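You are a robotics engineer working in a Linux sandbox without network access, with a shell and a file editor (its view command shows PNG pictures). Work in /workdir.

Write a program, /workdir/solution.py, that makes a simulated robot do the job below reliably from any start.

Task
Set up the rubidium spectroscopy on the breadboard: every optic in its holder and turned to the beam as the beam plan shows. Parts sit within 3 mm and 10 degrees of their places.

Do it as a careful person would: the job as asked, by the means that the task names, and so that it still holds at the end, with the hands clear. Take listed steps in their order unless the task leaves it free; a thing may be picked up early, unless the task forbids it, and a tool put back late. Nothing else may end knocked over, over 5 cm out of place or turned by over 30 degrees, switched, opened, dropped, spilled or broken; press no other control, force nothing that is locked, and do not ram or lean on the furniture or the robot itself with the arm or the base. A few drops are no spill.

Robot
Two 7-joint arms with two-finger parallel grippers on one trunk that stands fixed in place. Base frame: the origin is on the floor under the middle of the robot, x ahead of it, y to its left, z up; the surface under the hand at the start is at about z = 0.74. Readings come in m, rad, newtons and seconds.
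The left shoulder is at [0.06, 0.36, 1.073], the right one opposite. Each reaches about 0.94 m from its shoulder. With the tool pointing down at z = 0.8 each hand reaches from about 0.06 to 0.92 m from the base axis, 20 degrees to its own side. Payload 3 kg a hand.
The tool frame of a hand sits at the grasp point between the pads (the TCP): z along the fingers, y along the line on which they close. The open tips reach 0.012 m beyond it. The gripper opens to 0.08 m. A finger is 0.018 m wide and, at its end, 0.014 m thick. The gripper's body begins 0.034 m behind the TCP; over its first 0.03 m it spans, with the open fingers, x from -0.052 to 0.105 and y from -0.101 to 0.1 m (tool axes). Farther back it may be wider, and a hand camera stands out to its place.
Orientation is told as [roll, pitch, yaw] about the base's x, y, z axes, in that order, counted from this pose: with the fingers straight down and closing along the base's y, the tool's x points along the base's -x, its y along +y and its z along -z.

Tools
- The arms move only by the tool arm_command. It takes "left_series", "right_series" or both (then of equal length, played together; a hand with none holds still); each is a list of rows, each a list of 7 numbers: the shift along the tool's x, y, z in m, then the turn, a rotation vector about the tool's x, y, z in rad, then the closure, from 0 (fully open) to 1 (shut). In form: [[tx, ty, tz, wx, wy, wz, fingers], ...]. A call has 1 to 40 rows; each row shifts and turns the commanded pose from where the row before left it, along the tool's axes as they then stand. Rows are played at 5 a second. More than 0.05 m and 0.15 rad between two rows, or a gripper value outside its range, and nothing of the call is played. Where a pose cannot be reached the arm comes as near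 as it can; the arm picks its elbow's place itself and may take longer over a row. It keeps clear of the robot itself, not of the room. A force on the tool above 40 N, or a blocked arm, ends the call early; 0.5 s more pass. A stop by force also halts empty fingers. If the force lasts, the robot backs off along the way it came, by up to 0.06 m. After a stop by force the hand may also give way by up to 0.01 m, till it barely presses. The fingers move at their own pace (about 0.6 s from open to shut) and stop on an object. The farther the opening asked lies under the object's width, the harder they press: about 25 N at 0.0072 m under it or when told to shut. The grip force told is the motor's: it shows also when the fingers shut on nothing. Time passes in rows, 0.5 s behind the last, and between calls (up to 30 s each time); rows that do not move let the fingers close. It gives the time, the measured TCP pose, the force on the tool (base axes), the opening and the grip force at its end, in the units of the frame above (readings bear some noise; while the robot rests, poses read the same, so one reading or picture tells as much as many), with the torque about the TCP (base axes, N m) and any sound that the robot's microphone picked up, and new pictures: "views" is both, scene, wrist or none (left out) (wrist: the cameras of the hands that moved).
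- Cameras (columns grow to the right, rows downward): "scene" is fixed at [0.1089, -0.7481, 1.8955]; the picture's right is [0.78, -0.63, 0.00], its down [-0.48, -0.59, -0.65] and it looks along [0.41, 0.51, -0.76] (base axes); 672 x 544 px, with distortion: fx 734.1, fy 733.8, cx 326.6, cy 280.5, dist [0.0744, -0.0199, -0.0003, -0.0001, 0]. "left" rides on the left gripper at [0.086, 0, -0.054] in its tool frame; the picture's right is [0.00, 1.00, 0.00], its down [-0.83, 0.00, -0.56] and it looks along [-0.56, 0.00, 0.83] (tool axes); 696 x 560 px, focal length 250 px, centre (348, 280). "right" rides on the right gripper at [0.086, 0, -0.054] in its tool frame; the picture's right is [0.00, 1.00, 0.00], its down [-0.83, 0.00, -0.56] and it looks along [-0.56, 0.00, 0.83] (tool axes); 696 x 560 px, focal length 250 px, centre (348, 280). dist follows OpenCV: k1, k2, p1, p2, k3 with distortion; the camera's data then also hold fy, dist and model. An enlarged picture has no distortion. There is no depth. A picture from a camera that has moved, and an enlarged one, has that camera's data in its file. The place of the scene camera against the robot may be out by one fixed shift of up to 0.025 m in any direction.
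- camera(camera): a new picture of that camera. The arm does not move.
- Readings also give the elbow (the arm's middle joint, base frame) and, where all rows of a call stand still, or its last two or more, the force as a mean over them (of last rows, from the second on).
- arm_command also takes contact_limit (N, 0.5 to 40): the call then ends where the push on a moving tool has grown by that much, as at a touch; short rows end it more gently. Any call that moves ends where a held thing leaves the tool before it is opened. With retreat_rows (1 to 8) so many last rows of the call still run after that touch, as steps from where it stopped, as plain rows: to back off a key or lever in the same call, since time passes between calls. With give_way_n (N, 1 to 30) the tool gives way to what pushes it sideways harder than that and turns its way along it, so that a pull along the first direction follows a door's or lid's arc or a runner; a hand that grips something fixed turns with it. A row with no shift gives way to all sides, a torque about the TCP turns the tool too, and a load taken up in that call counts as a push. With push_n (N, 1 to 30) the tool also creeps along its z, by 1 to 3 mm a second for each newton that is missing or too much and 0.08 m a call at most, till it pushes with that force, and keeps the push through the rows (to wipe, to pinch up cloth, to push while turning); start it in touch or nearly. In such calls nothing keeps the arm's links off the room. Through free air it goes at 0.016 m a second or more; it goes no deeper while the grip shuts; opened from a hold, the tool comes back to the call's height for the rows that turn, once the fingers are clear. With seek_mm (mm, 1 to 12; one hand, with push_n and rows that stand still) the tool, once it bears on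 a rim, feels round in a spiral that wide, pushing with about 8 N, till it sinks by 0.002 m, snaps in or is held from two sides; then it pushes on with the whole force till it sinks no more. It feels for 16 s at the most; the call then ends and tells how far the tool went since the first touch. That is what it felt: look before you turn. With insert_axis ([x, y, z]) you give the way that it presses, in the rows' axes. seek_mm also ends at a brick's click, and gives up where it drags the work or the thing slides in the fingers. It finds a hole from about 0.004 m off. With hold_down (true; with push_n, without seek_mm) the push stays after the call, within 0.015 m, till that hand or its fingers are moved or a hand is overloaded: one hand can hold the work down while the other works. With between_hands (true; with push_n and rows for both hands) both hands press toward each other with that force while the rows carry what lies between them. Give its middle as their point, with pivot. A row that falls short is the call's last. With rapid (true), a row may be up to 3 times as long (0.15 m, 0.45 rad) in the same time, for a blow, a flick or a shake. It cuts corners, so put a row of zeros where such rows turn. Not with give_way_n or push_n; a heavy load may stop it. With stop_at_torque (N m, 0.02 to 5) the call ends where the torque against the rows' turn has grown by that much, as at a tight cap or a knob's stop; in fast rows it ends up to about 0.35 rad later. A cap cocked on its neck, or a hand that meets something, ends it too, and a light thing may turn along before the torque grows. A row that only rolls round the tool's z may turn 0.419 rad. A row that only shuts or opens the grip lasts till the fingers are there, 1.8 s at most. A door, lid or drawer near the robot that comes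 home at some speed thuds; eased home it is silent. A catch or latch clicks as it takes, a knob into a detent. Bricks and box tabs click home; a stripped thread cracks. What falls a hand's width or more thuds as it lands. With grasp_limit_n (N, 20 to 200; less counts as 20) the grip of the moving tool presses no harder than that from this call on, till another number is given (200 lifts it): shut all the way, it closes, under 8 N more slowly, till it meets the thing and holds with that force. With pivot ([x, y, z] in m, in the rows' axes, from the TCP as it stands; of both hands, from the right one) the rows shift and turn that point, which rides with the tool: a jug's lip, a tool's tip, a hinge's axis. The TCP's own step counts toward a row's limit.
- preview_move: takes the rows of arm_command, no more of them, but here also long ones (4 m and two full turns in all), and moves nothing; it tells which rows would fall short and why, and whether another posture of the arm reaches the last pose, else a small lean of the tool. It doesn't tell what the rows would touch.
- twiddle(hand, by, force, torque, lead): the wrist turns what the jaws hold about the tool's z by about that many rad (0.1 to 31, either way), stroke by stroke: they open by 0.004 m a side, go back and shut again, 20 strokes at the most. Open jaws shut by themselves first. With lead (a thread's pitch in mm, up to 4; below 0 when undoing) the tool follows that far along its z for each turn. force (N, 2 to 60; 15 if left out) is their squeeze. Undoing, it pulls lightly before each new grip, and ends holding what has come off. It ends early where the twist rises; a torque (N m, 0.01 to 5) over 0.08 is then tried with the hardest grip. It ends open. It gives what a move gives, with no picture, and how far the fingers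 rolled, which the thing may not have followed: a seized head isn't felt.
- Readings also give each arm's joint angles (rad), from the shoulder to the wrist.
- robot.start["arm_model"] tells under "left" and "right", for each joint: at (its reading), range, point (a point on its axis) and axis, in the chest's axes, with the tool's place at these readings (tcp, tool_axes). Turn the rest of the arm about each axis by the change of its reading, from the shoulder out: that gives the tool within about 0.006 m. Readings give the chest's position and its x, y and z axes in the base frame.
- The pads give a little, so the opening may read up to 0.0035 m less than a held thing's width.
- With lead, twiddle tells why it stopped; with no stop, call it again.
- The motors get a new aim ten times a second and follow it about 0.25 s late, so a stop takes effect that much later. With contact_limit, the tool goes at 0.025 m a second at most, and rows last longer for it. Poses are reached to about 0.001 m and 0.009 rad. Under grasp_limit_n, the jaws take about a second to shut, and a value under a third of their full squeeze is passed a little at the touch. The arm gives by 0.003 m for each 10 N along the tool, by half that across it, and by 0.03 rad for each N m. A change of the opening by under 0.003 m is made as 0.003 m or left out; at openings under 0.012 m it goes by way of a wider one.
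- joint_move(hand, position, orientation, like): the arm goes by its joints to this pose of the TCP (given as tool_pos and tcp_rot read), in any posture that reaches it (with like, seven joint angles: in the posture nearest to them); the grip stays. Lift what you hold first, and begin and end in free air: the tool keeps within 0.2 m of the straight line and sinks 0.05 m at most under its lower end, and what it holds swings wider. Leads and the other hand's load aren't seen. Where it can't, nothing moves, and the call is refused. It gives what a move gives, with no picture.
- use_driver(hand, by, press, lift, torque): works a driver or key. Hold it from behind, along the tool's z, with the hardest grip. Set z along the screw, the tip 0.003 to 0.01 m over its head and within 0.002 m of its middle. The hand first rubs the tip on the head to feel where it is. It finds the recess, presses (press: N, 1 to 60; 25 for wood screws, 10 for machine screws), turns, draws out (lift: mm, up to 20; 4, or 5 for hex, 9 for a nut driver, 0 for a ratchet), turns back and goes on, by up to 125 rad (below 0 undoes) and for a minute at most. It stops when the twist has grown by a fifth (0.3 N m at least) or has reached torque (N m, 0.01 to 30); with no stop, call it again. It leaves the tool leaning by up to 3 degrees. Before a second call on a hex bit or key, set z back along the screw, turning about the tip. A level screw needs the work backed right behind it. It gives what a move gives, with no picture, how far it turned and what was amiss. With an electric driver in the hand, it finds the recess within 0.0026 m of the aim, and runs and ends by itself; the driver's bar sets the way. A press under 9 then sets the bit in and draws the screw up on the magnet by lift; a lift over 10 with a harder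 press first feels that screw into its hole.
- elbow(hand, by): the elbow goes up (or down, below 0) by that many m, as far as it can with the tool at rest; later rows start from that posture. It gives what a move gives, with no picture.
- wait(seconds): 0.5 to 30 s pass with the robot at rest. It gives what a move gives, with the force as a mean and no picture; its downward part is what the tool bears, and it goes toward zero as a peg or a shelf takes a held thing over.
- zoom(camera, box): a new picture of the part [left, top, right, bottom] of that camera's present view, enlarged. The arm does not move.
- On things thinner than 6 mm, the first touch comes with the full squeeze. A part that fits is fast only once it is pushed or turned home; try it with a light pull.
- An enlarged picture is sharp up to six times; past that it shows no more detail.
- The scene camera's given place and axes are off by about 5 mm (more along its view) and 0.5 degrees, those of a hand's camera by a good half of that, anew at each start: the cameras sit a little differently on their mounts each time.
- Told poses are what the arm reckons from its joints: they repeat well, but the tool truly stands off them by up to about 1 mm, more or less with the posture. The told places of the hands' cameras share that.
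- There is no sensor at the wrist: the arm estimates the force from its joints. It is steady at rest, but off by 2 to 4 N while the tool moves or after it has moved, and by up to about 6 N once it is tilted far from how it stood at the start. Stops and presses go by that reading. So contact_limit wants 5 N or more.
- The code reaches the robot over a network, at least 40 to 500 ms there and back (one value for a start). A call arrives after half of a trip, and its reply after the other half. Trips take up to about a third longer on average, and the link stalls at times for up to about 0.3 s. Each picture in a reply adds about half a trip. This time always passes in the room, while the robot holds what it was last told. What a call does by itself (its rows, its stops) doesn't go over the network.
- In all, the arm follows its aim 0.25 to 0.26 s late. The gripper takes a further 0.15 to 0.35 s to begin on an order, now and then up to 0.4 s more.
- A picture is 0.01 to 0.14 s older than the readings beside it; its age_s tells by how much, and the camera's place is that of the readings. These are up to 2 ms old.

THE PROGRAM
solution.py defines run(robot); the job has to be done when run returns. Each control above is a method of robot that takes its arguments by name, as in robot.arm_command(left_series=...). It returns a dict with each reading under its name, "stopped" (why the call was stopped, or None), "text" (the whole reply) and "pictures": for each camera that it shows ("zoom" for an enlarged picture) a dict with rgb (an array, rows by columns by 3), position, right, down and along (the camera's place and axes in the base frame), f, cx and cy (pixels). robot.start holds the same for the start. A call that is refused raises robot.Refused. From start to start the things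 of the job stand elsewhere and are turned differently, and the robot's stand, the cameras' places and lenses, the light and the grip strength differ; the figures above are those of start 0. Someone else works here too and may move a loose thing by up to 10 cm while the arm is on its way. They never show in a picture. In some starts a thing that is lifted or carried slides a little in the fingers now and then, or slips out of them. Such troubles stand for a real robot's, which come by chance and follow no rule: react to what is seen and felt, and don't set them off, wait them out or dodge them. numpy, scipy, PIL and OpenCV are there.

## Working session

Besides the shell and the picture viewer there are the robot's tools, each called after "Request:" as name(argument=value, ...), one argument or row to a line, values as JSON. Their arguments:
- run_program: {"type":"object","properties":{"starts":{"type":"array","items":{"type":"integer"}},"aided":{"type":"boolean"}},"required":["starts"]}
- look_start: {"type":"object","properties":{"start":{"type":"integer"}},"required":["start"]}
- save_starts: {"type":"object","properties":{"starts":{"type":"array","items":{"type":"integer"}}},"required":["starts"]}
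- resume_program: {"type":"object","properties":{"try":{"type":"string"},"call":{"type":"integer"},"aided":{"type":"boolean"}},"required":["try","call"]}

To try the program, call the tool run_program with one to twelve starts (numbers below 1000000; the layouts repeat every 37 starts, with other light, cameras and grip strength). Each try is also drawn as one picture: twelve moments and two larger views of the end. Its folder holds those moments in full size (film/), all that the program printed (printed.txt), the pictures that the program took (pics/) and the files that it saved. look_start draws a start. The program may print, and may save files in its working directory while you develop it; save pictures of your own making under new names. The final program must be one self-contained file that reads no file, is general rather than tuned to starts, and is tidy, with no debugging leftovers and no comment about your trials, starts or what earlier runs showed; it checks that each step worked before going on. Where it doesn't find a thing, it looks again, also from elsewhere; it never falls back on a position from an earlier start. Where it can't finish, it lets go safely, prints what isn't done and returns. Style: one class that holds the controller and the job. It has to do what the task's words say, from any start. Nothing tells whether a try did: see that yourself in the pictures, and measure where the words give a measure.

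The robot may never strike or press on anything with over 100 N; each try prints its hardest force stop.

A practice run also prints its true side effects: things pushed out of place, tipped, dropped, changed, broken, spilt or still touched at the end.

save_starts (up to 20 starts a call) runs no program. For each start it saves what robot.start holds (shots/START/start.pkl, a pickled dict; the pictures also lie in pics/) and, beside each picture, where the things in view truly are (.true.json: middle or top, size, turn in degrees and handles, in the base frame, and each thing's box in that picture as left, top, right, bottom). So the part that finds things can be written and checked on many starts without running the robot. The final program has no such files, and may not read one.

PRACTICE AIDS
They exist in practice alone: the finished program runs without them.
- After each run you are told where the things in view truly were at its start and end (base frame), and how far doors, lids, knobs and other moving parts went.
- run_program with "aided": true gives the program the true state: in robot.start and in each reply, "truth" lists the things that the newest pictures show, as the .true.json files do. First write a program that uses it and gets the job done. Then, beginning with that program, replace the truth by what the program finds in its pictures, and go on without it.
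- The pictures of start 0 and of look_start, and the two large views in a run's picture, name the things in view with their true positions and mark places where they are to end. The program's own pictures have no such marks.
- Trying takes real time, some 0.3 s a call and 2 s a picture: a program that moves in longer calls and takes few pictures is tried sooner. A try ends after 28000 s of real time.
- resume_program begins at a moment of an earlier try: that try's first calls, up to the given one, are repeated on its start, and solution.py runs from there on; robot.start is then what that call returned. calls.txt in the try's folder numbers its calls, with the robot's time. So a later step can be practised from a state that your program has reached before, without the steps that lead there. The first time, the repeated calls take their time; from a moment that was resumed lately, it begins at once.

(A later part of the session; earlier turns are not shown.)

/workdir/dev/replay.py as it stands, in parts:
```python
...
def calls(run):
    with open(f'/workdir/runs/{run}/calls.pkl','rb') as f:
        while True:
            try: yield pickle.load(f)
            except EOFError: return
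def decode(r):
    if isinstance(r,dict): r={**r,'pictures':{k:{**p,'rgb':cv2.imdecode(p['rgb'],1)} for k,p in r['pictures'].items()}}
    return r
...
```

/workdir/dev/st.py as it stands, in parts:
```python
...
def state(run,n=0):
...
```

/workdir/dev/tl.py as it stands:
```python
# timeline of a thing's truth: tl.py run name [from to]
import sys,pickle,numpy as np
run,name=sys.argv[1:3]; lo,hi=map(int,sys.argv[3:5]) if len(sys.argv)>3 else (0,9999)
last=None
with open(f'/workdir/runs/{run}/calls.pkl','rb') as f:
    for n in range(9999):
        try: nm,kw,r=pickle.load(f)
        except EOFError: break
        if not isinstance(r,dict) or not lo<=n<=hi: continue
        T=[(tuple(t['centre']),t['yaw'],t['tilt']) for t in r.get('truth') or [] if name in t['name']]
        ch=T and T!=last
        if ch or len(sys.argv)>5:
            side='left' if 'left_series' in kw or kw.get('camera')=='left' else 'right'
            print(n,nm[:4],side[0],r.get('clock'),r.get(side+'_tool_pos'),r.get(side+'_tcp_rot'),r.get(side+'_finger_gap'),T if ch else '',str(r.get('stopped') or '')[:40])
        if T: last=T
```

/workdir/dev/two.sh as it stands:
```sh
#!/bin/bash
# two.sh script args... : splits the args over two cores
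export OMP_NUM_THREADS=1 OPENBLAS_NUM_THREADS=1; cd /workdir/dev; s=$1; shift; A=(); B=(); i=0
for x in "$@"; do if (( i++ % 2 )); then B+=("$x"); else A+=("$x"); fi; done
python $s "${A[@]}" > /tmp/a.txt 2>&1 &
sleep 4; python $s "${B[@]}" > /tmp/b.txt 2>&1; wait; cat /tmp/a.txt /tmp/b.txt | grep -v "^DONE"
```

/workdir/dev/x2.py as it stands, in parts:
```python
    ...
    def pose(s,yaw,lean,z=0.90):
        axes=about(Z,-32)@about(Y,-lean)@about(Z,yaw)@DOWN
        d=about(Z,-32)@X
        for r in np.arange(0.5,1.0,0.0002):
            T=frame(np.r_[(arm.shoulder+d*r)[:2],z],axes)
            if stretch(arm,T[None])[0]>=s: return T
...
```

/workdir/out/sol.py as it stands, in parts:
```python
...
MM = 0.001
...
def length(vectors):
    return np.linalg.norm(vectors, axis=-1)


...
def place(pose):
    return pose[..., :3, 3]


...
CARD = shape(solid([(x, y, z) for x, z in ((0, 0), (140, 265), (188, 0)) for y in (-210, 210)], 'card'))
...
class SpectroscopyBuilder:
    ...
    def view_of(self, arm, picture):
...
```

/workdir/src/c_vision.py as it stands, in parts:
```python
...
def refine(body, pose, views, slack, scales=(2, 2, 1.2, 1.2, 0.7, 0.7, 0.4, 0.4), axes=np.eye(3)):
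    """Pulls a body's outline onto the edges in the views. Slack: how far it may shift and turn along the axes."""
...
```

```bash
cd /workdir/dev && cat call.py; python call.py 021_start41 68 69 70 71 | cut -c1-700; python call.py 021_start37 179 180 181 182 | cut -c1-700; python tl.py 021_start41 "mirror mount" 66 73 all | cut -c1-200 | head -40
```

```text
import sys,pickle,numpy as np
run=sys.argv[1]; want=list(map(int,sys.argv[2:]))
with open(f'/workdir/runs/{run}/calls.pkl','rb') as f:
    for n in range(max(want)+1):
        nm,kw,r=pickle.load(f)
        if n in want:
            side='left' if 'left_series' in kw or kw.get('camera')=='left' or kw.get('hand')=='left' else 'right'
            print(n,nm,{k:(len(v) if 'series' in k else v) for k,v in kw.items()})
            if isinstance(r,dict):
                print('   ',r.get(side+'_tool_pos'),r.get(side+'_tcp_rot'),r.get(side+'_joint angles'),r.get(side+'_finger_gap'),r.get('stopped'))
                print('   ',[l[:400] for l in r['text'].split('\n') if not l.startswith(('left_','right_','chest','clock','truth'))][:3])
            else: print(r)
68 arm_command {'left_series': 2, 'views': 'none', 'contact_limit': 8}
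    [0.5754, 0.4712, 0.8357] [-0.009, -0.01, 1.552] [0.414, 0.422, -0.586, 2.292, 0.447, 0.527, 1.03] 0.0378 None
    ["left joints allow a turn about the tool's z of: [5.76, -1.396]"]
69 arm_command {'left_series': 10, 'views': 'none', 'contact_limit': 10}
    [0.5749, 0.4728, 0.8279] [-0.005, -0.014, 1.554] [0.401, 0.442, -0.574, 2.286, 0.461, 0.515, 1.019] 0.0378 stopped in row 9 (left hand): the force on the tool changed by as much as was asked; the commanded pose now lies on the row's line, as far along as the tool got
    ["left joints allow a turn about the tool's z of: [5.76, -1.396]", "stopped in row 9 (left hand): the force on the tool changed by as much as was asked; the commanded pose now lies on the row's line, as far along as the tool got"]
70 arm_command {'left_series': 2, 'views': 'none', 'push_n': 10, 'seek_mm': 4, 'insert_axis': [0.013999542671148515, 0.004999489176737621, 0.9998895028516757]}
    [0.569, 0.4674, 0.8104] [-0.002, 0.002, 1.569] [0.367, 0.468, -0.524, 2.293, 0.508, 0.487, 1.004] 0.0378 None
    ["left joints allow a turn about the tool's z of: [5.76, -1.396]", 'the left tool went since the first touch: [-0.0059, -0.0053, -0.0003]']
71 arm_command {'left_series': 4, 'views': 'none', 'contact_limit': 8}
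    [0.5693, 0.4678, 0.8103] [0.0, 0.003, 1.569] [0.365, 0.469, -0.524, 2.293, 0.508, 0.489, 1.002] 0.0378 stopped in row 3 (left hand): the force on the tool changed by as much as was asked; the commanded pose now lies on the row's line, as far along as the tool got
    ["left joints allow a turn about the tool's z of: [5.76, -1.396]", "stopped in row 3 (left hand): the force on the tool changed by as much as was asked; the commanded pose now lies on the row's line, as far along as the tool got"]
179 arm_command {'left_series': 2, 'views': 'none', 'contact_limit': 8}
    [0.7312, 0.146, 0.8693] [0.0, 0.029, 0.784] [0.14, 0.73, 0.202, 1.538, -0.138, 0.902, 1.161] 0.0374 None
    ["left joints allow a turn about the tool's z of: [5.236, -1.396]"]
180 arm_command {'left_series': 10, 'views': 'none', 'contact_limit': 10}
    [0.7317, 0.1463, 0.8638] [0.0, 0.03, 0.782] [0.141, 0.738, 0.199, 1.536, -0.136, 0.895, 1.159] 0.0374 stopped in row 9 (left hand): the force on the tool changed by as much as was asked; the commanded pose now lies on the row's line, as far along as the tool got
    ["left joints allow a turn about the tool's z of: [5.236, -1.396]", "stopped in row 9 (left hand): the force on the tool changed by as much as was asked; the commanded pose now lies on the row's line, as far along as the tool got"]
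181 arm_command {'left_series': 2, 'views': 'none', 'push_n': 10, 'seek_mm': 4, 'insert_axis': [-0.02999550020249566, -1.734723475976807e-18, 0.9995500337489875]}
    [0.7347, 0.149, 0.8601] [-0.003, 0.026, 0.775] [0.147, 0.749, 0.187, 1.529, -0.131, 0.888, 1.143] 0.0374 None
    ["left joints allow a turn about the tool's z of: [5.236, -1.396]", 'the left tool went since the first touch: [0.003, 0.0028, -0.0038]']
182 arm_command {'left_series': 14, 'views': 'none', 'contact_limit': 8}
    [0.7349, 0.1492, 0.8598] [0.0, 0.028, 0.773] [0.148, 0.75, 0.185, 1.525, -0.131, 0.892, 1.141] 0.0374 stopped in row 4 (left hand): the force on the tool changed by as much as was asked; the commanded pose now lies on the row's line, as far along as the tool got
    ["left joints allow a turn about the tool's z of: [5.236, -1.396]", "stopped in row 4 (left hand): the force on the tool changed by as much as was asked; the commanded pose now lies on the row's line, as far along as the tool got"]
66 arm_ l 163.6 [0.5746, 0.4728, 0.8392] [-0.002, 0.002, 1.561] 0.0378 [((0.658, 0.293, 0.791), 14.0, 0), ((0.575, 0.476, 0.818), -1.0, 0), ((0.805, -0.31, 0.789), 105.0, 0), ((0.698, -0.107, 0.791), 
67 zoom l None None None None  
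68 arm_ l 166.6 [0.5754, 0.4712, 0.8357] [-0.009, -0.01, 1.552] 0.0378 [((0.658, 0.293, 0.791), 14.0, 0), ((0.576, 0.475, 0.814), -2.0, 1), ((0.805, -0.31, 0.789), 105.0, 0), ((0.698, -0.107, 0.791), 
69 arm_ l 169.3 [0.5749, 0.4728, 0.8279] [-0.005, -0.014, 1.554] 0.0378 [((0.658, 0.293, 0.791), 14.0, 0), ((0.575, 0.476, 0.807), -2.0, 1), ((0.805, -0.31, 0.789), 105.0, 0), ((0.698, -0.107, 0.791),
70 arm_ l 187.3 [0.569, 0.4674, 0.8104] [-0.002, 0.002, 1.569] 0.0378 [((0.658, 0.293, 0.791), 14.0, 0), ((0.569, 0.472, 0.79), 0.0, 4), ((0.805, -0.31, 0.789), 105.0, 0), ((0.698, -0.107, 0.791), -12
71 arm_ l 188.8 [0.5693, 0.4678, 0.8103] [0.0, 0.003, 1.569] 0.0378 [((0.658, 0.293, 0.791), 14.0, 0), ((0.569, 0.472, 0.79), 0.0, 3), ((0.805, -0.31, 0.789), 105.0, 0), ((0.698, -0.107, 0.791), -126.
72 zoom l None None None None  
73 arm_ l 191.9 [0.5685, 0.4677, 0.8102] [-0.005, -0.009, 1.571] 0.0528 [((0.658, 0.293, 0.791), 14.0, 0), ((0.569, 0.474, 0.789), 0.0, 0), ((0.805, -0.31, 0.789), 105.0, 0), ((0.698, -0.107, 0.791), 
```

```bash
cd /workdir && echo inserts $(cat runs/02[01]*/log.txt runs/019*/log.txt | grep -c "  home\|NOT HOME"); for r in runs/019* runs/02[01]*; do awk -v r=${r#runs/} '/MOVE/{mv=$5" "$6" "$10} /  load/{ld=$0; sub(/.*gap/,"",ld)} /  SEEK/{s=$0; sub(/.*SEEK/,"",s); n=$1; pre=ld; getline; h=$0; sub(/.*r\] */,"",h); sub(/ F.*/,"",h); print r, n, mv, "|", pre, "|", substr(s,1,40), "|", h}' $r/log.txt; done | cut -c1-220
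```

```text
inserts 406
019_start12 [75 mirror>socket right lean31/45 | 37.5 ERR(-0.2 -0.6 -0.3) y-1 t1/1 |  (1.0 -1.9 -22.3) ): it sank and bears a | home (0.3 -1.0 -1.8)
019_start12 [291 filter>HOME left lean15/15 | 11.5 ERR(3.3 1.8 2.5) y0 t3/0 |  (1.8 -1.4 -24.2) : it sank and bears ag | home (2.3 -2.1 1.8)
019_start13 [503 blue waveplate>socket g52 | 36.8 ERR(0.7 -1.3 -0.7) y-0 t1/3 |  (2.6 -0.4 -20.0) : it sank and bears ag | home (2.5 0.9 -0.3)
019_start13 [637 lens>HOME right lean0/0 | 36.7 ERR(0.3 1.1 0.7) y0 t0/0 |  (0.0 -0.5 -21.9) ): it sank and bears a | home (0.5 -0.2 0.6)
019_start6 [422 dump>HOME left lean0/0 | 20.6 ERR(1.1 -0.5 0.3) y-0 t1/2 |  (-0.7 0.0 -21.6) : it sank and bears ag | home (0.4 -1.6 0.2)
019_start8 [118 filter>socket right lean30/30 | 35.8 ERR(1.6 3.1 4.3) y2 t0/1 |  (-0.4 3.6 -20.2) ): it sank and bears a | home (-0.2 3.7 4.3)
019_start8 [125 filter>socket right lean30/30 | 35.7 ERR(1.1 3.4 4.5) y2 t0/1 |  (-0.7 3.4 -20.0) ): it sank and bears a | home (-0.3 3.4 4.4)
019_start8 [214 filter>socket right lean30/30 | 35.6 ERR(-1.3 2.6 5.2) y1 t0/2 |  (-2.9 2.8 -20.1) ): it sank and bears a | home (-2.4 2.1 5.3)
019_start8 [220 filter>socket right lean30/30 | 35.6 ERR(-0.6 2.3 5.5) y1 t1/3 |  (-2.5 3.3 -19.9) ): it sank and bears a | home (-2.2 2.9 5.6)
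019_start8 [227 filter>socket right lean30/30 | 35.6 ERR(-1.2 3.4 5.9) y0 t1/3 |  (-3.1 3.1 -20.3) ): it sank and bears a | home (-2.5 3.0 5.5)
019_start8 [271 collimator>HOME right lean15/15 | 29.7 ERR(0.1 1.2 1.2) y-1 t0/1 |  (-0.1 -0.3 -21.6) ): it sank and bears  | home (-0.5 0.0 0.9)
019_start8 [540 yellow waveplate>HOME g52 | 36.5 ERR(-0.7 1.7 -0.0) y1 t0/0 |  (0.1 2.0 -22.5)  | home (0.0 2.3 -0.3)
020_start16 [69 collimator>HOME right lean15/15 | 29.9 ERR(-0.1 1.4 -0.2) y0 t0/1 |  (0.1 0.3 -22.5) ): it sank and bears ag | home (-0.3 0.4 -0.5)
020_start16 [138 dump>HOME right lean0/0 | 20.7 ERR(-0.7 0.2 -0.1) y0 t1/0 |  (-0.6 0.2 -22.9) ): it sank and bears a | home (-0.4 -0.3 -0.1)
020_start16 [161 cube>HOME right lean0/0 | 19.8 ERR(-0.3 1.4 -0.1) y-1 t2/3 |  (-0.4 -0.2 -21.9) ): it sank and bears  | home (-0.6 -0.4 0.3)
020_start16 [206 mirror>HOME right lean0/0 | 37.7 ERR(-0.8 0.6 -0.2) y0 t0/0 |  (-0.1 0.7 -22.6) ): it sank and bears a | home (-1.6 0.9 -0.5)
020_start16 [297 filter>HOME right lean0/0 | 35.7 ERR(0.1 0.4 0.5) y-1 t1/1 |  (-1.0 -0.3 -22.9) ): it sank and bears  | home (-0.6 -0.8 0.9)
020_start16 [320 mirror>HOME right lean0/0 | 37.7 ERR(0.3 2.1 -0.3) y0 t1/0 |  (-1.5 -1.8 -22.1) ): it sank and bears  | home (-1.4 -1.9 0.1)
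020_start16 [825 photodiode>HOME right lean0/0 | 31.7 ERR(0.1 0.5 -0.2) y-0 t0/0 |  (-0.2 0.3 -22.4) ): it sank and bears a | home (-0.6 0.5 0.2)
020_start18 [144 iris>HOME left lean0/0 | 36.5 ERR(-0.4 -0.7 0.3) y0 t0/1 |  (-1.6 -0.5 -22.2) : it sank and bears a | home (-1.5 -0.2 0.1)
020_start18 [211 cube>HOME left lean0/0 | 33.4 ERR(-0.4 -1.0 0.7) y0 t0/1 |  (-1.3 0.6 -22.2) : it sank and bears ag | home (-1.0 0.9 1.0)
020_start18 [280 blue waveplate>HOME g52 | 37.0 ERR(-0.2 -1.1 -0.6) y-0 t0/0 |  (-1.4 -0.5 -22.0) : it sank and bears a | home (-0.8 -0.3 0.2)
020_start18 [583 filter>HOME left lean15/15 | 35.7 ERR(-0.1 -0.8 0.0) y0 t1/0 |  (-1.0 0.8 -23.1) : it sank and bears ag | home (-0.9 1.0 0.2)
020_start19 [110 mirror>socket right lean15/15 | 37.6 ERR(0.8 -1.2 -0.9) y-0 t0/0 |  (-3.7 0.8 -18.4)  | home (-4.0 0.2 -1.2)
020_start19 [134 lens>socket right lean0/0 | 36.5 ERR(-0.1 -0.0 -0.3) y1 t1/1 |  (-0.3 0.0 -18.2) ): it sank and bears a | home (-0.8 0.9 0.2)
020_start19 [307 mirror>HOME left lean0/0 | 37.6 ERR(-0.8 -2.1 -1.3) y-1 t1/0 |  (-1.2 -0.3 -23.1) : it sank and bears a | home (-1.7 -0.4 -1.5)
020_start19 [342 dump>HOME left lean0/0 | 20.7 ERR(-0.2 -0.2 0.3) y0 t1/1 |  (-0.2 0.6 -22.6) : it sank and bears ag | home (-0.6 0.3 -0.0)
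020_start19 [365 cube>HOME left lean0/0 | 33.2 ERR(0.4 -0.3 0.1) y-0 t1/0 |  (-0.5 1.2 -21.4) : it sank and bears ag | home (-1.3 1.3 0.9)
020_start19 [444 blue waveplate>HOME g52 | 36.3 ERR(0.5 -0.2 -0.8) y-0 t1/1 |  (-0.9 0.0 -22.3) : it sank and bears ag | home (-1.2 -0.6 0.1)
020_start19 [512 mirror>HOME right lean0/0 | 37.6 ERR(0.6 0.8 -0.2) y0 t0/0 |  (-0.2 0.4 -22.3) ): it sank and bears a | home (-0.0 1.4 -0.1)
020_start19 [535 mirror>HOME right lean0/0 | 37.6 ERR(0.4 -0.9 -0.2) y0 t0/0 |  (-1.5 1.3 -24.0) ): it sank and bears a | home (-1.0 1.9 0.2)
020_start19 [558 lens>HOME right lean0/0 | 36.5 ERR(0.1 0.1 -0.0) y0 t0/0 |  (-0.3 2.0 -23.6) ): it sank and bears a | home (-0.2 1.5 -0.2)
020_start20 [462 filter>HOME right lean0/0 | 35.7 ERR(-0.4 1.2 0.7) y-2 t0/0 |  (-0.3 0.2 -22.2) ): it sank and bears a | home (-0.2 -0.4 0.6)
020_start20 [531 lens>HOME right lean0/0 | 36.6 ERR(-0.6 2.1 -0.2) y-0 t0/0 |  (-1.0 -0.7 -23.0) ): it sank and bears  | home (-0.4 -0.8 -0.1)
020_start21 [500 mirror>HOME right lean0/0 | 37.8 ERR(0.7 -1.7 0.0) y-0 t0/1 |  (-0.8 -1.2 -21.9) ): it sank and bears  | home (-0.3 -1.3 0.2)
020_start22 [48 mirror>HOME left lean0/0 | 37.8 ERR(-0.6 -1.1 0.0) y-0 t0/1 |  (0.6 0.4 -22.3) : it sank and bears aga | home (0.4 0.8 0.2)
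021_start17 [327 cube>HOME left lean0/0 | 33.2 ERR(-0.5 1.1 1.7) y-0 t0/1 |  (-0.9 0.4 -22.0) : it sank and bears ag | home (-0.5 0.7 1.2)
021_start37 [181 mirror>HOME left lean0/0 | 37.4 ERR(0.6 0.9 -0.5) y-0 t0/0 |  (3.0 2.7 -3.7)  | home (3.5 2.9 18.7)
021_start37 [188 mirror>HOME left lean0/0 | 37.4 ERR(4.5 2.9 -3.8) y1 t1/7 |  (-4.8 -5.5 -31.5) : it sank and bears a | NOT HOME (-3.7 -5.5 -8.7)
021_start37 [195 mirror>HOME left lean0/0 | 37.4 ERR(5.1 3.8 -5.5) y-0 t5/12 |  (0.9 -4.0 -31.3) : it sank and bears ag | NOT HOME (1.2 -4.4 -8.9)
021_start37 [217 mirror>HOME left lean0/0 | 37.2 ERR(2.0 -0.1 -1.8) y0 t1/0 |  (2.7 -2.1 -8.9)  | home (3.2 -2.3 -5.0)
021_start37 [731 lens>HOME left lean0/0 | 36.9 ERR(0.1 -1.0 0.4) y0 t0/1 |  (-0.2 0.2 -22.3) : it sank and bears ag | home (-0.5 0.2 0.3)
021_start41 [70 mirror>socket left lean0/0 | 37.8 ERR(0.3 0.7 -0.7) y0 t1/0 |  (-5.9 -5.4 -17.5)  | home (-5.6 -3.6 -0.6)
021_start41 [125 lens>socket left lean0/0 | 36.8 ERR(1.0 -0.9 -0.3) y0 t0/0 |  (-3.0 -2.4 -20.2) : it sank and bears a | home (-2.9 -2.0 0.3)
021_start41 [264 mirror>socket left lean31/60 | 17.8 ERR(2.0 -0.7 0.2) y-1 t1/2 |  (-2.5 -0.7 -20.4) : it sank and bears a | home (-2.5 0.3 0.7)
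021_start41 [295 mirror>HOME left lean0/0 | 37.8 ERR(-0.3 -1.4 -0.1) y-0 t0/0 |  (-2.2 -2.0 -22.4) : it sank and bears a | home (-2.3 -1.7 -0.4)
021_start41 [431 photodiode>socket left lean15/15 | 31.8 ERR(0.5 0.5 -0.6) y-1 t1/1 |  (-2.4 -2.2 -20.1) : it sank and bears a | home (-2.4 -1.5 -0.1)
021_start41 [464 mirror>socket left lean29/60 | 17.8 ERR(0.3 -0.2 -0.0) y-1 t1/0 |  (-4.4 -1.2 -20.5) : it sank and bears a | home (-4.4 -0.7 -1.6)
021_start41 [593 mirror>HOME right lean15/15 | 37.8 ERR(1.1 1.3 1.1) y-0 t0/1 |  (0.1 1.1 -21.6)  | home (-0.8 1.1 0.5)
021_start41 [640 mirror>socket right lean0/0 | 37.8 ERR(0.2 2.1 0.2) y0 t0/0 |  (-0.2 1.8 -18.3) ): it sank and bears a | home (-0.5 1.7 0.1)
021_start41 [1064 mirror>HOME right lean0/0 | 37.8 ERR(1.1 2.1 0.2) y0 t1/1 |  (-0.1 0.1 -22.3) ): it sank and bears a | home (0.0 0.4 0.1)
021_start44 [305 dump>HOME right lean15/15 | 21.1 ERR(-0.4 0.6 -0.3) y0 t0/0 |  (-0.7 -2.2 -21.4) ): it sank and bears  | home (-0.5 -2.5 -0.2)
021_start44 [542 mirror>HOME right lean0/0 | 37.8 ERR(0.1 2.5 -0.2) y0 t0/0 |  (-1.8 -0.5 -22.0)  | home (-1.6 -0.7 -0.3)
021_start44 [664 mirror>HOME right lean0/0 | 37.8 ERR(-0.1 3.0 -0.5) y0 t0/0 |  (-0.7 -0.3 -22.5) ): it sank and bears  | home (-0.5 0.2 -0.3)
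021_start46 [321 yellow waveplate>HOME g52 | 36.7 ERR(-0.7 1.8 0.4) y0 t0/0 |  (-0.3 0.3 -22.4) ): it sank and bears a | home (0.0 -0.3 0.1)
021_start46 [344 filter>HOME right lean15/15 | 36.0 ERR(-1.2 0.5 0.8) y2 t0/3 |  (-0.2 -1.6 -24.0) ): it sank and bears  | home (0.0 -1.7 0.4)
021_start46 [635 collimator>HOME right lean0/0 | 29.7 ERR(-0.5 2.3 -0.4) y0 t0/1 |  (-0.7 -0.9 -22.0) ): it sank and bears  | home (-0.6 -1.0 -0.5)
021_start59 [118 lens>socket right lean0/0 | 36.7 ERR(0.7 0.2 0.3) y-0 t0/1 |  (-0.3 0.1 -18.4) ): it sank and bears a | home (-0.7 0.5 0.1)
021_start59 [141 collimator>HOME right lean15/15 | 29.7 ERR(0.3 0.4 0.1) y0 t1/1 |  (-0.4 0.2 -22.2) ): it sank and bears a | home (-0.6 0.1 0.5)
021_start59 [302 yellow waveplate>HOME g52 | 37.0 ERR(0.7 0.5 0.3) y-1 t0/1 |  (-1.8 -1.3 -22.2) ): it sank and bears  | home (-2.4 -0.6 -0.2)
021_start59 [325 filter>HOME right lean0/0 | 35.7 ERR(0.3 0.2 0.4) y-0 t0/0 |  (-0.6 -0.3 -22.5) ): it sank and bears  | home (-0.6 0.2 0.3)
021_start59 [370 mirror>HOME right lean15/15 | 37.7 ERR(0.8 -0.7 0.1) y1 t0/0 |  (-0.3 -0.2 -22.5) ): it sank and bears  | home (-0.9 0.1 -0.4)
```

```bash
cd /workdir/dev && cat > t39.py <<'E'
# stand refit in look-again views
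from st import *
import re
for run in sys.argv[1:]:
    L=open(f'/workdir/runs/{run}/log.txt').read().split('\n')
    jobs=[(int(m.group(1)),np.array(m.group(2).split(),float)*MM) for l in L if (m:=re.match(r"\[(\d+) .*LOOK AGAIN \['\((.*?)\)",l))]
    jobs=[(n,p,state(run,n)) for n,p in jobs]
    for n,(name,kw,rep) in enumerate(calls(run)):
        for n0,p,b in jobs:
            if isinstance(rep,dict) and n0-2<=n<=n0+9:
                if 'left_tool_pos' in rep: b.readings=rep
                if n>n0 and name=='camera' and len(getattr(b,'V',[]))<4:
                    b.T={**getattr(b,'T',{}),**{np.sign(t['centre'][1]-b.board.pose[1,3]):t for t in rep.get('truth',[]) if 'stand' in t['name'] or 'tray' in t['name']}}
                    k,pic=list(decode(rep)['pictures'].items())[0]; b.V=getattr(b,'V',[])+[b.view_of([a for a in b.arms if a.name==kw['camera']][0],pic)]
            if n==n0+9 and getattr(b,'V',None):
                for f in b.furniture:
                    if f.body is not CARD and length((place(f.pose)-p)[:2])<0.2 and f.side in b.T:
                        t=b.T[f.side]; E=lambda P:vv_((place(P)-t['centre'])[:2])+f" {(np.degrees(np.arctan2(P[1,0],P[0,0]))-t['yaw'])%180-90:.1f}"
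                        P,s=refine(f.body,f.pose,b.V,(0.005,0.005,1e-4,1e-3,1e-3,0.05),(3,3,2,2,1,1))
                        print(run,n0,f.side,'was',E(f.pose),'now',E(P),f's{s:.2f}',flush=True)
                b.V=None
E
time ./two.sh t39.py 021_start41 020_start19 021_start44 021_start46 2>&1 | tail -120
```

```text
021_start41 76 1 was (4.1 1.4) -0.8 now (0.4 0.3) 0.3 s0.61
021_start41 189 1 was (4.1 1.4) -0.8 now (0.5 0.0) 0.4 s0.59
021_start41 209 1 was (4.1 1.4) -0.8 now (0.5 0.2) 0.4 s0.58
021_start41 270 1 was (4.1 1.4) -0.8 now (0.4 0.8) 0.4 s0.55
021_start41 381 1 was (4.1 1.4) -0.8 now (0.5 0.6) 0.4 s0.58
021_start41 405 1 was (4.1 1.4) -0.8 now (0.6 1.5) 0.4 s0.59
021_start41 437 1 was (4.1 1.4) -0.8 now (0.2 0.3) 0.4 s0.59
021_start41 471 1 was (4.1 1.4) -0.8 now (0.1 0.3) 0.3 s0.57
021_start41 665 -1 was (1.2 0.3) -0.1 now (0.7 0.0) 0.0 s0.61
021_start41 728 -1 was (1.2 0.3) -0.1 now (1.1 0.5) -0.1 s0.60
021_start41 760 -1 was (1.2 0.3) -0.1 now (1.2 0.1) 0.0 s0.55
021_start41 850 -1 was (1.4 0.5) 0.1 now (1.0 0.6) -0.1 s0.63
021_start41 863 -1 was (1.4 0.5) 0.1 now (1.1 0.5) -0.2 s0.61
021_start41 931 1 was (0.1 0.4) 0.4 now (0.6 0.6) 0.5 s0.57
021_start41 985 1 was (0.1 0.2) 0.4 now (0.3 0.0) 0.4 s0.58
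021_start41 1085 1 was (0.1 0.2) 0.4 now (0.4 0.4) 0.4 s0.60
021_start44 326 1 was (0.3 -0.1) 0.2 now (0.1 -0.1) 0.2 s0.62
021_start44 401 1 was (0.3 -0.1) 0.2 now (0.7 0.5) 0.1 s0.62
021_start44 586 -1 was (-0.5 1.1) -0.3 now (-0.5 1.2) -0.3 s0.60
021_start44 638 -1 was (-0.5 1.1) -0.3 now (-0.5 0.8) -0.3 s0.58
021_start44 683 -1 was (-0.5 1.1) -0.3 now (-0.6 0.6) -0.5 s0.59
020_start19 261 1 was (-0.4 -0.9) 0.1 now (-0.7 -2.0) -0.1 s0.55
020_start19 315 -1 was (2.8 -0.8) -0.5 now (0.7 0.1) -0.3 s0.57
020_start19 397 1 was (-0.4 -0.9) 0.1 now (-0.3 -0.0) -0.1 s0.62
021_start46 129 -1 was (-0.0 1.1) -0.1 now (-0.1 1.1) -0.1 s0.60
021_start46 409 -1 was (-0.0 1.1) -0.1 now (0.1 1.0) -0.1 s0.60
021_start46 943 1 was (-0.4 1.4) -0.0 now (-0.4 1.6) 0.0 s0.65
real	0m26.356s
user	0m20.490s
sys	0m2.170s
```

```bash
cd /workdir/dev && cat t28.py t25.py | head -80; cat ../src/d_grasp.py
```

```text
# stress: one part standing (cell lying) far behind the board. t28.py seed...
from st import *
from t8 import tell
import sys
RUNS=['014_start3','013_start4','016_start5','014_start8','016_start11','016_start14','016_start15']
KINDS=[k for k,*_ in PLAN]
def case(seed):
    rng=np.random.default_rng(seed); b=state(RUNS[seed%7],0); b.say=lambda *a:None
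    kind='cell' if seed%2 else KINDS[rng.integers(14)]; body=SHAPES[kind]
    while True:
        p=carry(b.board.pose,np.array([rng.uniform(.14,.187),rng.uniform(-.35,.35),0])); p[2]=0.74+0.0125*(kind=='cell')
        P=frame(p,about(Z,rng.uniform(0,360))); pts=carry(P,body.skin[:,:3])
        d=min(length(carry(P,body.centre)-a.shoulder) for a in b.arms)
        if 0.87<d<0.935 and above(relief(b.fixtures(),-0.001,0.0),pts).min()>0: break
    b.parts=[Record(kind=kind,body=body,pose=P,moved=0,handy=None,stuck=None)]; b.d=d
    return b
def play(b,n=7):
    o=[]
    for k in range(n):
        m=SpectroscopyBuilder.next_move(b)
        if not m: break
        o.append(tell(m) if m.way else 'DRAG %s%s l%.0f'%(m.part.kind[:4],(1e3*m.shift[:2]).round(),57.3*lean_of(m.tool))); m.part.pose=unrolled(m.part.kind,m.target.pose) if m.way else frame(m.shift)@m.part.pose; m.part.moved+=1
    return o
if __name__=='__main__':
  for a in sys.argv[1:]:
    t0=time.time()
    if ':' in a:
        run,n=a.split(':'); b=state(run,int(n)); o=play(b,40); print(a,'STUCK '+str([p.kind for p,_ in b.open_jobs()]) if b.open_jobs() else 'ok',len(o),' '.join(o),f't{time.time()-t0:.0f}',flush=True); continue
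    b=case(int(a)); p=b.parts[0]; at=place(p.pose).copy(); yaw=np.degrees(np.arctan2(p.pose[1,0],p.pose[0,0]))%180; o=play(b)
    print(a,'STUCK' if b.open_jobs() else 'ok',p.kind,vv_(at[:2]),f'y{yaw:.0f} d{b.d:.3f}',' '.join(o),f't{time.time()-t0:.0f}',flush=True)
from st import *
import sys
def report(b,p,top=14):
  print('part',vv_(place(p.pose)),np.degrees(np.arctan2(p.pose[1,0],p.pose[0,0])),'board',vv_(place(b.board.pose)))
  for name,things in (('fixtures',b.fixtures()),):
    tight=relief(things); R=(relief([*things,p]),tight,relief(things,0.003))
    ways=[w for w in approaches(p.kind) if lean_of(p.pose@w.pose)<1.1]
    ok=[]
    for w in ways:
        w=with_holds(w,p.body)
        if not len(w.holds): continue
        c=w.costs+hand_costs(R,p.pose,w)
        T=(p.pose@(w.holds[c.argmin()] if np.isfinite(c.min()) else w.pose))[None]; row=[]
        st=min(stretch(arm,T)[0] for arm in b.arms)
        if st>0.73: continue
        for arm in b.arms:
            j,reached=postures(arm,T,arm.at); spare=np.minimum(j-arm.limits[:,0],arm.limits[:,1]-j)[0]
            row.append(f"{arm.name[0]} st{stretch(arm,T)[0]:.3f}/{stretch(arm,(p.pose@w.pose)[None])[0]:.3f} r{int(reached[0])} sp{spare.min():.2f}(j{spare.argmin()+1}) w{int(wrist_clear(arm,j,tight)[0])}")
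        br=bearing(b.arms[1],T)[0]
        ok.append((c.min(),lean_of(T[0]),f"c{c.min():.1f} w{w.width*1e3:.0f} z{vv_(T[0,:3,2],1)} x{vv_(T[0,:3,0],1)} lean{np.degrees(lean_of(T[0])):.0f} yaw{np.degrees(br[6]):.0f} "+' | '.join(row)))
    print(name,len(ways),len(ok))
    for c,_,s in sorted(ok)[:top]: print('  ',s)
if __name__=='__main__':
    if sys.argv[1]=='seed':
        from t28 import case
        for k in sys.argv[2:]: b=case(int(k)); report(b,b.parts[0],8)
    else:
        b=state(sys.argv[1],int(sys.argv[2])); report(b,[p for p in b.parts if p.kind==sys.argv[3]][0])


# ---------------------------------------------------------------- the hand, its grips and the arm

SIDES = {1: 'left', -1: 'right'}
DOWN = np.diag([-1.0, 1.0, -1.0])
FULL_GAP = 0.08
FULL_STRETCH = 0.717
CLEAR_HEIGHT = 0.865
CAMERA = frame((0.086, 0, -0.054), np.array([Y, unit(np.array([-0.83, 0, -0.56])), unit(np.array([-0.56, 0, 0.83]))]).T)

# The hand in the tool's frame, in millimetres; the fingers are shut.
FINGERS = {side: [box((0, side * 7.25, 3), (18, 14.5, 18), 'hand'),
                  solid([(x, side * y, z) for x in (-10.5, 10.5)
                         for y, z in ((1, -6), (15.5, -6), (27, -24), (27, -34), (6, -34))], 'hand')] for side in SIDES}
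PALM = box((0, 0, -42), (48, 208, 16), 'hand')
HAND = [box((0, 0, -98), (50, 212, 132), 'hand'), box((-40, 0, -61), (30, 38, 46), 'hand'),
        solid([(x, y, z) for y in (-21, 21) for x, z in ((93, -41), (114, -71), (68, -57), (90, -88))], 'hand'),
        box((52, 0, -84), (56, 24, 34), 'hand'), rod((0, 0, -160), Z, 96, 90, 'hand', 12)]
WRIST_RIM = about(Z, np.arange(0, 360, 30)) @ (0.15, 0, -0.207)


def block_grips(middle, size, dislikes):
    """The grips across a block, along those of its axes for which a dislike is given."""
    return [(middle, (np.array(size) / 2 - 1) * (1 - axis), axis, size @ axis, SQUARE, dislike)
            for axis, dislike in zip((X, Y, Z), dislikes)]


# Grips: the middle and half size of the patch that the pads may touch, the closing axis, the width, the turns that
# the grip allows, and how little it is liked.
SQUARE, ROUND_X, ROUND_Y = np.eye(3)[None], about(X, np.arange(-60, 61, 15)), about(Y, np.arange(-60, 61, 15))
ASKEW = (about(Z, [-30, -20, -10, 0, 10, 20, 30])[:, None] @ about(X, [0, 5, 10])).reshape(-1, 3, 3)
BY_POST = ((0, 0, 21), (0, 0, 16), X, 12.6, about(Z, np.arange(-90, 90, 15)), 2.5)
RING_GRIPS = (((0, 0, 57), (0, 6, 0), X, 37.5, ROUND_Y, 0), ((0, 0, 71), (9, 0, 3), Y, 12, SQUARE, 1), BY_POST)
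GRIPS = {
    'iris': RING_GRIPS, 'blue waveplate': RING_GRIPS, 'yellow waveplate': RING_GRIPS, 'lens': RING_GRIPS,
    'mirror': (*block_grips((0, 3.9, 57), (38, 10, 38), (0, 99, 0.8)),
               ((0, -0.3, 57), (17, 0, 17), Y, 18.5, SQUARE, 2), BY_POST),
    'collimator': (*block_grips((0, 0, 55), (30, 14, 34), (0, 1.2, 1.2)),
                   ((0, -18, 57), (0, 9, 0), X, 16, ROUND_Y, 1.2), ((0, -5, 57), (3, 0, 3), Y, 45.6, SQUARE, 1.2),
                   BY_POST),
    'dump': (((0, 2, 57.3), (0, 12, 0), X, 23, ROUND_Y, 0), ((0, 2, 57.3), (7, 0, 7), Y, 28, SQUARE, 0.8), BY_POST),
    'cube': (*block_grips((0, 0, 42), (34, 34, 8), (0, 0)), *block_grips((0, 0, 57), (20, 20, 20), (1.8, 1.8)),
             BY_POST),
    'filter': (*block_grips((0, 0, 56), (36, 10, 36), (0, 1.4, 0.8)), BY_POST),
    'photodiode': (*block_grips((0, 4, 58.3), (32, 24, 40.6), (0, 0.8, 1.5)), BY_POST),
    'cell': (((0, 0, 0), (33, 0, 0), Y, 25, ROUND_X, 0), ((0, 0, 0), (0, 8, 8), X, 69, SQUARE, 1.6),
             ((0, 0, 0), (0, 7, 4), X, 70.5, ASKEW, 3.6)),
}
# Where the middle of the patch may lie in the tool's frame (x, z); the room beside each open finger, with its cost.
PAD_SPOTS = np.array([(side * x, 0, z) for x in (0, 3, 5, 7, 9, 12, 15, 19, 23, 27, 31)
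                      for side in (1, -1)[:1 + bool(x)] for z in (-3, 0, 3, 6, 8, 10, 12, 14, 17, 20, 23, 26)], float)
FINGER_ROOMS = ((7.5, 0), (4, 0.4), (13, 0.3))


@lru_cache(None)
def approaches(kind):
    """All directions from which the hand can grip an optic, each with the tool's pose in the optic's frame."""
    found = []
    for middle, half, closing, width, turns, dislike in GRIPS[kind]:
        ahead = np.roll(closing, 1)
        plain = np.array([np.c_[np.cross(way * closing, ahead), way * closing, ahead] for way in (1, -1)])
        for axes in (turns[:, None, None] @ about(closing, np.arange(0, 360, 15))[:, None] @ plain).reshape(-1, 3, 3):
            found.append(Record(pose=frame(np.array(middle) * MM, axes), half=half, width=width * MM, dislike=dislike,
                                holds=None))
    return found


def with_holds(approach, body):
    """Lists the tool's poses, the openings and their costs for an approach: the less the pads touch, the dearer."""
    if approach.holds is None:
        axes = axes_of(approach.pose)
        patch = np.array(list(product(*(np.arange(0.5 - half, half) if half else [0] for half in approach.half))))
        x, _, z = np.moveaxis(patch @ axes + PAD_SPOTS[:, None], -1, 0)
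        touch = np.clip(np.minimum(9 - np.abs(x), np.minimum(12 - z, z + 6)) / 4, 0, 1).sum(1)
        touch **= 1 / np.count_nonzero(approach.half)
        skin = carry(inverse(approach.pose), np.r_[body.skin[:, :3], body.edges[:, :3]])
        x, _, z = np.moveaxis(skin[np.abs(skin[:, 1]) > approach.width / 2 + 0.0022] / MM + PAD_SPOTS[:, None], -1, 0)
        fine = (touch > 4) & ~((np.abs(x) < 12) & (z < 13.5)).any(1)
        costs = approach.dislike + 0.12 * np.maximum(11 - touch, 0) + 0.025 * length(PAD_SPOTS - (0, 0, 3))
        rooms = np.array([room for room in FINGER_ROOMS if approach.width + 2 * room[0] * MM <= FULL_GAP])
        approach.holds = np.repeat(approach.pose @ frame(-PAD_SPOTS[fine] * MM), len(rooms), 0)
        approach.gaps = np.tile(approach.width + 2 * rooms[:, 0] * MM, fine.sum())
        approach.costs = (costs[fine, None] + rooms[:, 1]).ravel()
    return approach


def lattice(one, spacing):
    """Points spread over the surface of a solid."""
    low, high = one.corners.min(0), one.corners.max(0)
    steps = [np.linspace(a, b, int(np.ceil((b - a) / spacing)) + 1) for a, b in zip(low, high)]
    points = np.stack(np.meshgrid(*steps), -1).reshape(-1, 3)
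    depth = (points @ one.planes[:, :3].T + one.planes[:, 3]).max(1)
    outermost = points[(depth < 1e-6) & (depth > -0.7 * spacing)]
    return np.r_[one.corners, one.edges[::round(spacing / 0.003), :3], outermost]


@lru_cache(None)
def hand_points():
    """Points on the hand, each with the side of the finger that it moves with (0 for none), in batches."""
    groups = [(lattice(one, 0.005), side) for side in SIDES for one in FINGERS[side]]
    groups += [(lattice(one, 0.009), 0) for one in HAND]
    points = np.concatenate([np.c_[group, np.tile((1, side), (len(group), 1))] for group, side in groups])
    order = np.argsort(-points[:, 2] + 0.03 * np.random.default_rng(0).normal(size=len(points)))
    return [batch.T.astype(np.float32) for batch in np.split(points[order], [60, 200, 600, 1400])]


MAP_CORNER, MAP_SIZE = (0.1, -0.95), (1200, 1900)


def tops_of(thing, extra):
    """The heights of a thing's solids on the millimetre map, grown by a margin for safety."""
    patches, inward = [], inverse(thing.pose)
    for one in thing.body.solids:
        margin = extra + (0.009 if thing.body is CARD else 0.0023)
        corners = carry(thing.pose, one.corners)[:, :2] - MAP_CORNER
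        low = np.clip((corners.min(0) - margin) / MM, 0, MAP_SIZE).astype(int)
        high = np.clip((corners.max(0) + margin) / MM + 1, 0, MAP_SIZE).astype(int)
        x, y = (MAP_CORNER[k] + (np.arange(low[k], high[k]) + 0.5) * MM for k in (0, 1))
        a, b, c, d = (one.planes @ inward).T[:, :, None, None]
        c = np.where(np.abs(c) < 1e-6, 1e-6, c)
        level = (margin * (1 - 0.5 * np.abs(c)) - a * x[:, None] - b * y - d) / c
        top, bottom = np.where(c > 0, level, np.inf).min(0), np.where(c < 0, level, -np.inf).max(0)
        patches.append((np.s_[low[0]:high[0], low[1]:high[1]], np.where(top > bottom, top, 0).astype(np.float32)))
    return patches


def relief(things, extra=0.0, floor=TABLE_TOP + MM):
    """A map of the highest point over each square millimetre of the bench."""
    heights = np.full(MAP_SIZE, floor + extra / 2, np.float32)
    for thing in things:
        known = thing.__dict__.setdefault('tops', {})
        if extra not in known or known[extra][0] is not thing.pose:
            known[extra] = thing.pose, tops_of(thing, extra)
        for cells, top in known[extra][1]:
            np.maximum(heights[cells], top, out=heights[cells])
    return heights


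def above(heights, points):
    """How far each point is above a relief."""
    row, column = (((points[..., k] - MAP_CORNER[k]) / MM).astype(np.int32) for k in (0, 1))
    return points[..., 2] - heights.take(row * MAP_SIZE[1] + column, mode='clip')


def hand_clear(heights, tools, gaps):
    """For each pose of the tool: can the hand come straight down to it?"""
    clear = np.ones(len(tools), bool)
    spread = np.reshape(gaps, (-1, 1)) / 2 * tools[:, :3, 1]
    moves = np.concatenate([tools[:, :3], spread[..., None]], 2).astype(np.float32)
    for batch in hand_points():
        if clear.any():
            clear[clear] = above(heights, np.swapaxes(moves[clear] @ batch, 1, 2)).min(1) > 0
    return clear


def headroom(heights, tools, gap, load):
    """For each pose of the tool: how far are the hand and the points of its load above the relief?"""
    hand = np.concatenate(hand_points(), 1).T[::2]
    points = np.r_[hand[:, :3] + hand[:, 4:] * Y * gap / 2, load]
    rooms = [above(heights, carry(tool, points)).min() for tool in tools.reshape(-1, 4, 4)]
    return np.reshape(rooms, tools.shape[:-2])


def hand_costs(reliefs, pose, way, chosen=np.s_[:]):
    """What each hold on an optic in a pose costs: nothing, a little if there is little room, or infinity.

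    The reliefs are those for the open fingers, for the shut fingers, and one with room to spare.
    """
    tools, gaps = pose @ way.holds[chosen], way.gaps[chosen]
    costs = np.zeros(len(tools))
    for heights, openings, fine in zip(reliefs, (gaps, 0 * gaps + way.width, gaps), (np.inf, np.inf, 0.6)):
        left = np.flatnonzero(np.isfinite(costs))
        costs[left[~hand_clear(heights, tools[left], openings[left])]] += fine
    return costs


def best_hold(reliefs, pose, way, costs, bar):
    """The cheapest hold, and its cost, when the room for the hand is added to the costs; it has to beat the bar."""
    best, order = (bar, 0), np.argsort(costs)
    for chosen in np.split(order, [3]):
        chosen = chosen[costs[chosen] < best[0]]
        if len(chosen):
            best = min(best, *zip(costs[chosen] + hand_costs(reliefs, pose, way, chosen), chosen))
    return best


def lean_of(tools):
    """The angle between the tool and straight down."""
    return np.arccos(np.clip(-tools[..., 2, 2], -1, 1))


def bearing(arm, tools):
    """Poses as position, lean vector and yaw; the yaw is counted so that the last joint stays in its range."""
    lean = unit(np.cross(-Z, tools[..., :3, 2])) * lean_of(tools)[..., None]
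    level = turn(-lean) @ axes_of(tools) @ DOWN
    out = place(tools) - arm.shoulder
    middle = np.arctan2(out[..., 1], out[..., 0]) - arm.side * np.pi / 4
    yaw = middle + (np.arctan2(level[..., 1, 0], level[..., 0, 0]) - middle + np.pi) % (2 * np.pi) - np.pi
    return np.concatenate([place(tools), lean, yaw[..., None]], -1)


def tool_at(bearings):
    return frame(bearings[..., :3], turn(bearings[..., 3:6]) @ turn(bearings[..., 6:] * Z) @ DOWN)


def stretch(arm, tools):
    """Roughly how far the wrist is from the shoulder."""
    out = place(tools) - 0.207 * tools[..., :3, 2] - arm.shoulder
    along = (out * tools[..., :3, 2]).sum(-1)
    return np.hypot(np.sqrt(np.maximum((out ** 2).sum(-1) - along ** 2, 0)) - 0.088, along)


def chain(arm, joints):
    """The joints' points and axes and the tool's pose, for rows of joint angles."""
    pose, points, axes = np.tile(arm.chest, (len(joints), 1, 1)), [], []
    for point, axis, angles in zip(arm.points, arm.axes, (joints - arm.at).T):
        points.append(carry(pose, point))
        axes.append(axes_of(pose) @ axis)
        pose = pose @ frame(point, turn(angles[:, None] * axis)) @ frame(-point)
    return np.stack(points, 1), np.stack(axes, 1), pose @ arm.tool_at_start


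def postures(arm, tools, joints):
    """The joint angles to which the arm comes from the given ones for each pose of the tool, and which get there."""
    joints = np.tile(joints, (len(tools), 1))
    start, goal = bearing(arm, chain(arm, joints[:1])[2]), bearing(arm, tools)
    damping = np.diag([3e-4, 3e-4, 3e-3, 3e-4, 3e-4, 3e-4, 3e-4])
    for share in np.minimum(np.arange(1, 15) / 7, 1):
        aim = tool_at(start + (goal - start) * share)
        points, axes, tool = chain(arm, joints)
        miss = np.c_[place(aim) - place(tool), 0.15 * np.cross(axes_of(tool), axes_of(aim), axis=1).sum(2)]
        lever = np.concatenate([np.cross(axes, place(tool)[:, None] - points), 0.3 * axes], 2)
        step = np.linalg.solve(lever @ np.swapaxes(lever, 1, 2) + damping, lever @ miss[..., None])[..., 0]
        joints = np.clip(joints + step.clip(-0.5, 0.5), *arm.limits.T)
    return joints, length(miss) < 0.0015


def wrist_clear(arm, joints, heights):
    """For each posture: are the wrist and the forearm, which runs on the wrist's inner side, above the relief?"""
    points, axes, tool = chain(arm, joints)
    wrist, elbow, inward = points[:, 5], points[:, 3], -arm.side * axes[:, 5]
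    balls = [place(tool) - 0.24 * tool[:, :3, 2]]
    balls += [wrist + (elbow - wrist) * share + inward * aside
              for share, aside in product((0, 0.2, 0.4, 0.6), (-0.015, 0.035, 0.085))]
    steps = np.arange(-0.05, 0.051, 0.01)
    ball = grid_over(steps, steps, 0.0).reshape(-1, 3)
    ball = ball[length(ball) < 0.057]
    ball[:, 2] = -np.sqrt(0.061 ** 2 - (ball ** 2).sum(1))
    return above(heights, np.stack(balls, 1)[:, :, None] + ball).min((1, 2)) > 0


def strain(arm, tools, heights):
    """How awkward each pose of the tool is for the arm; infinite if out of reach or if the arm would touch."""
    joints, reached = postures(arm, tools, arm.at)
    spare = np.minimum(joints - arm.limits[:, 0], arm.limits[:, 1] - joints).min(1)
    far = np.maximum(stretch(arm, tools) - 0.64, 0) / (FULL_STRETCH - 0.64)
    fine = reached & (spare > 0.08) & (far < 1) & wrist_clear(arm, joints, heights)
    return np.where(fine, far ** 2 + 2 * np.maximum(0.35 - spare, 0), np.inf)
```

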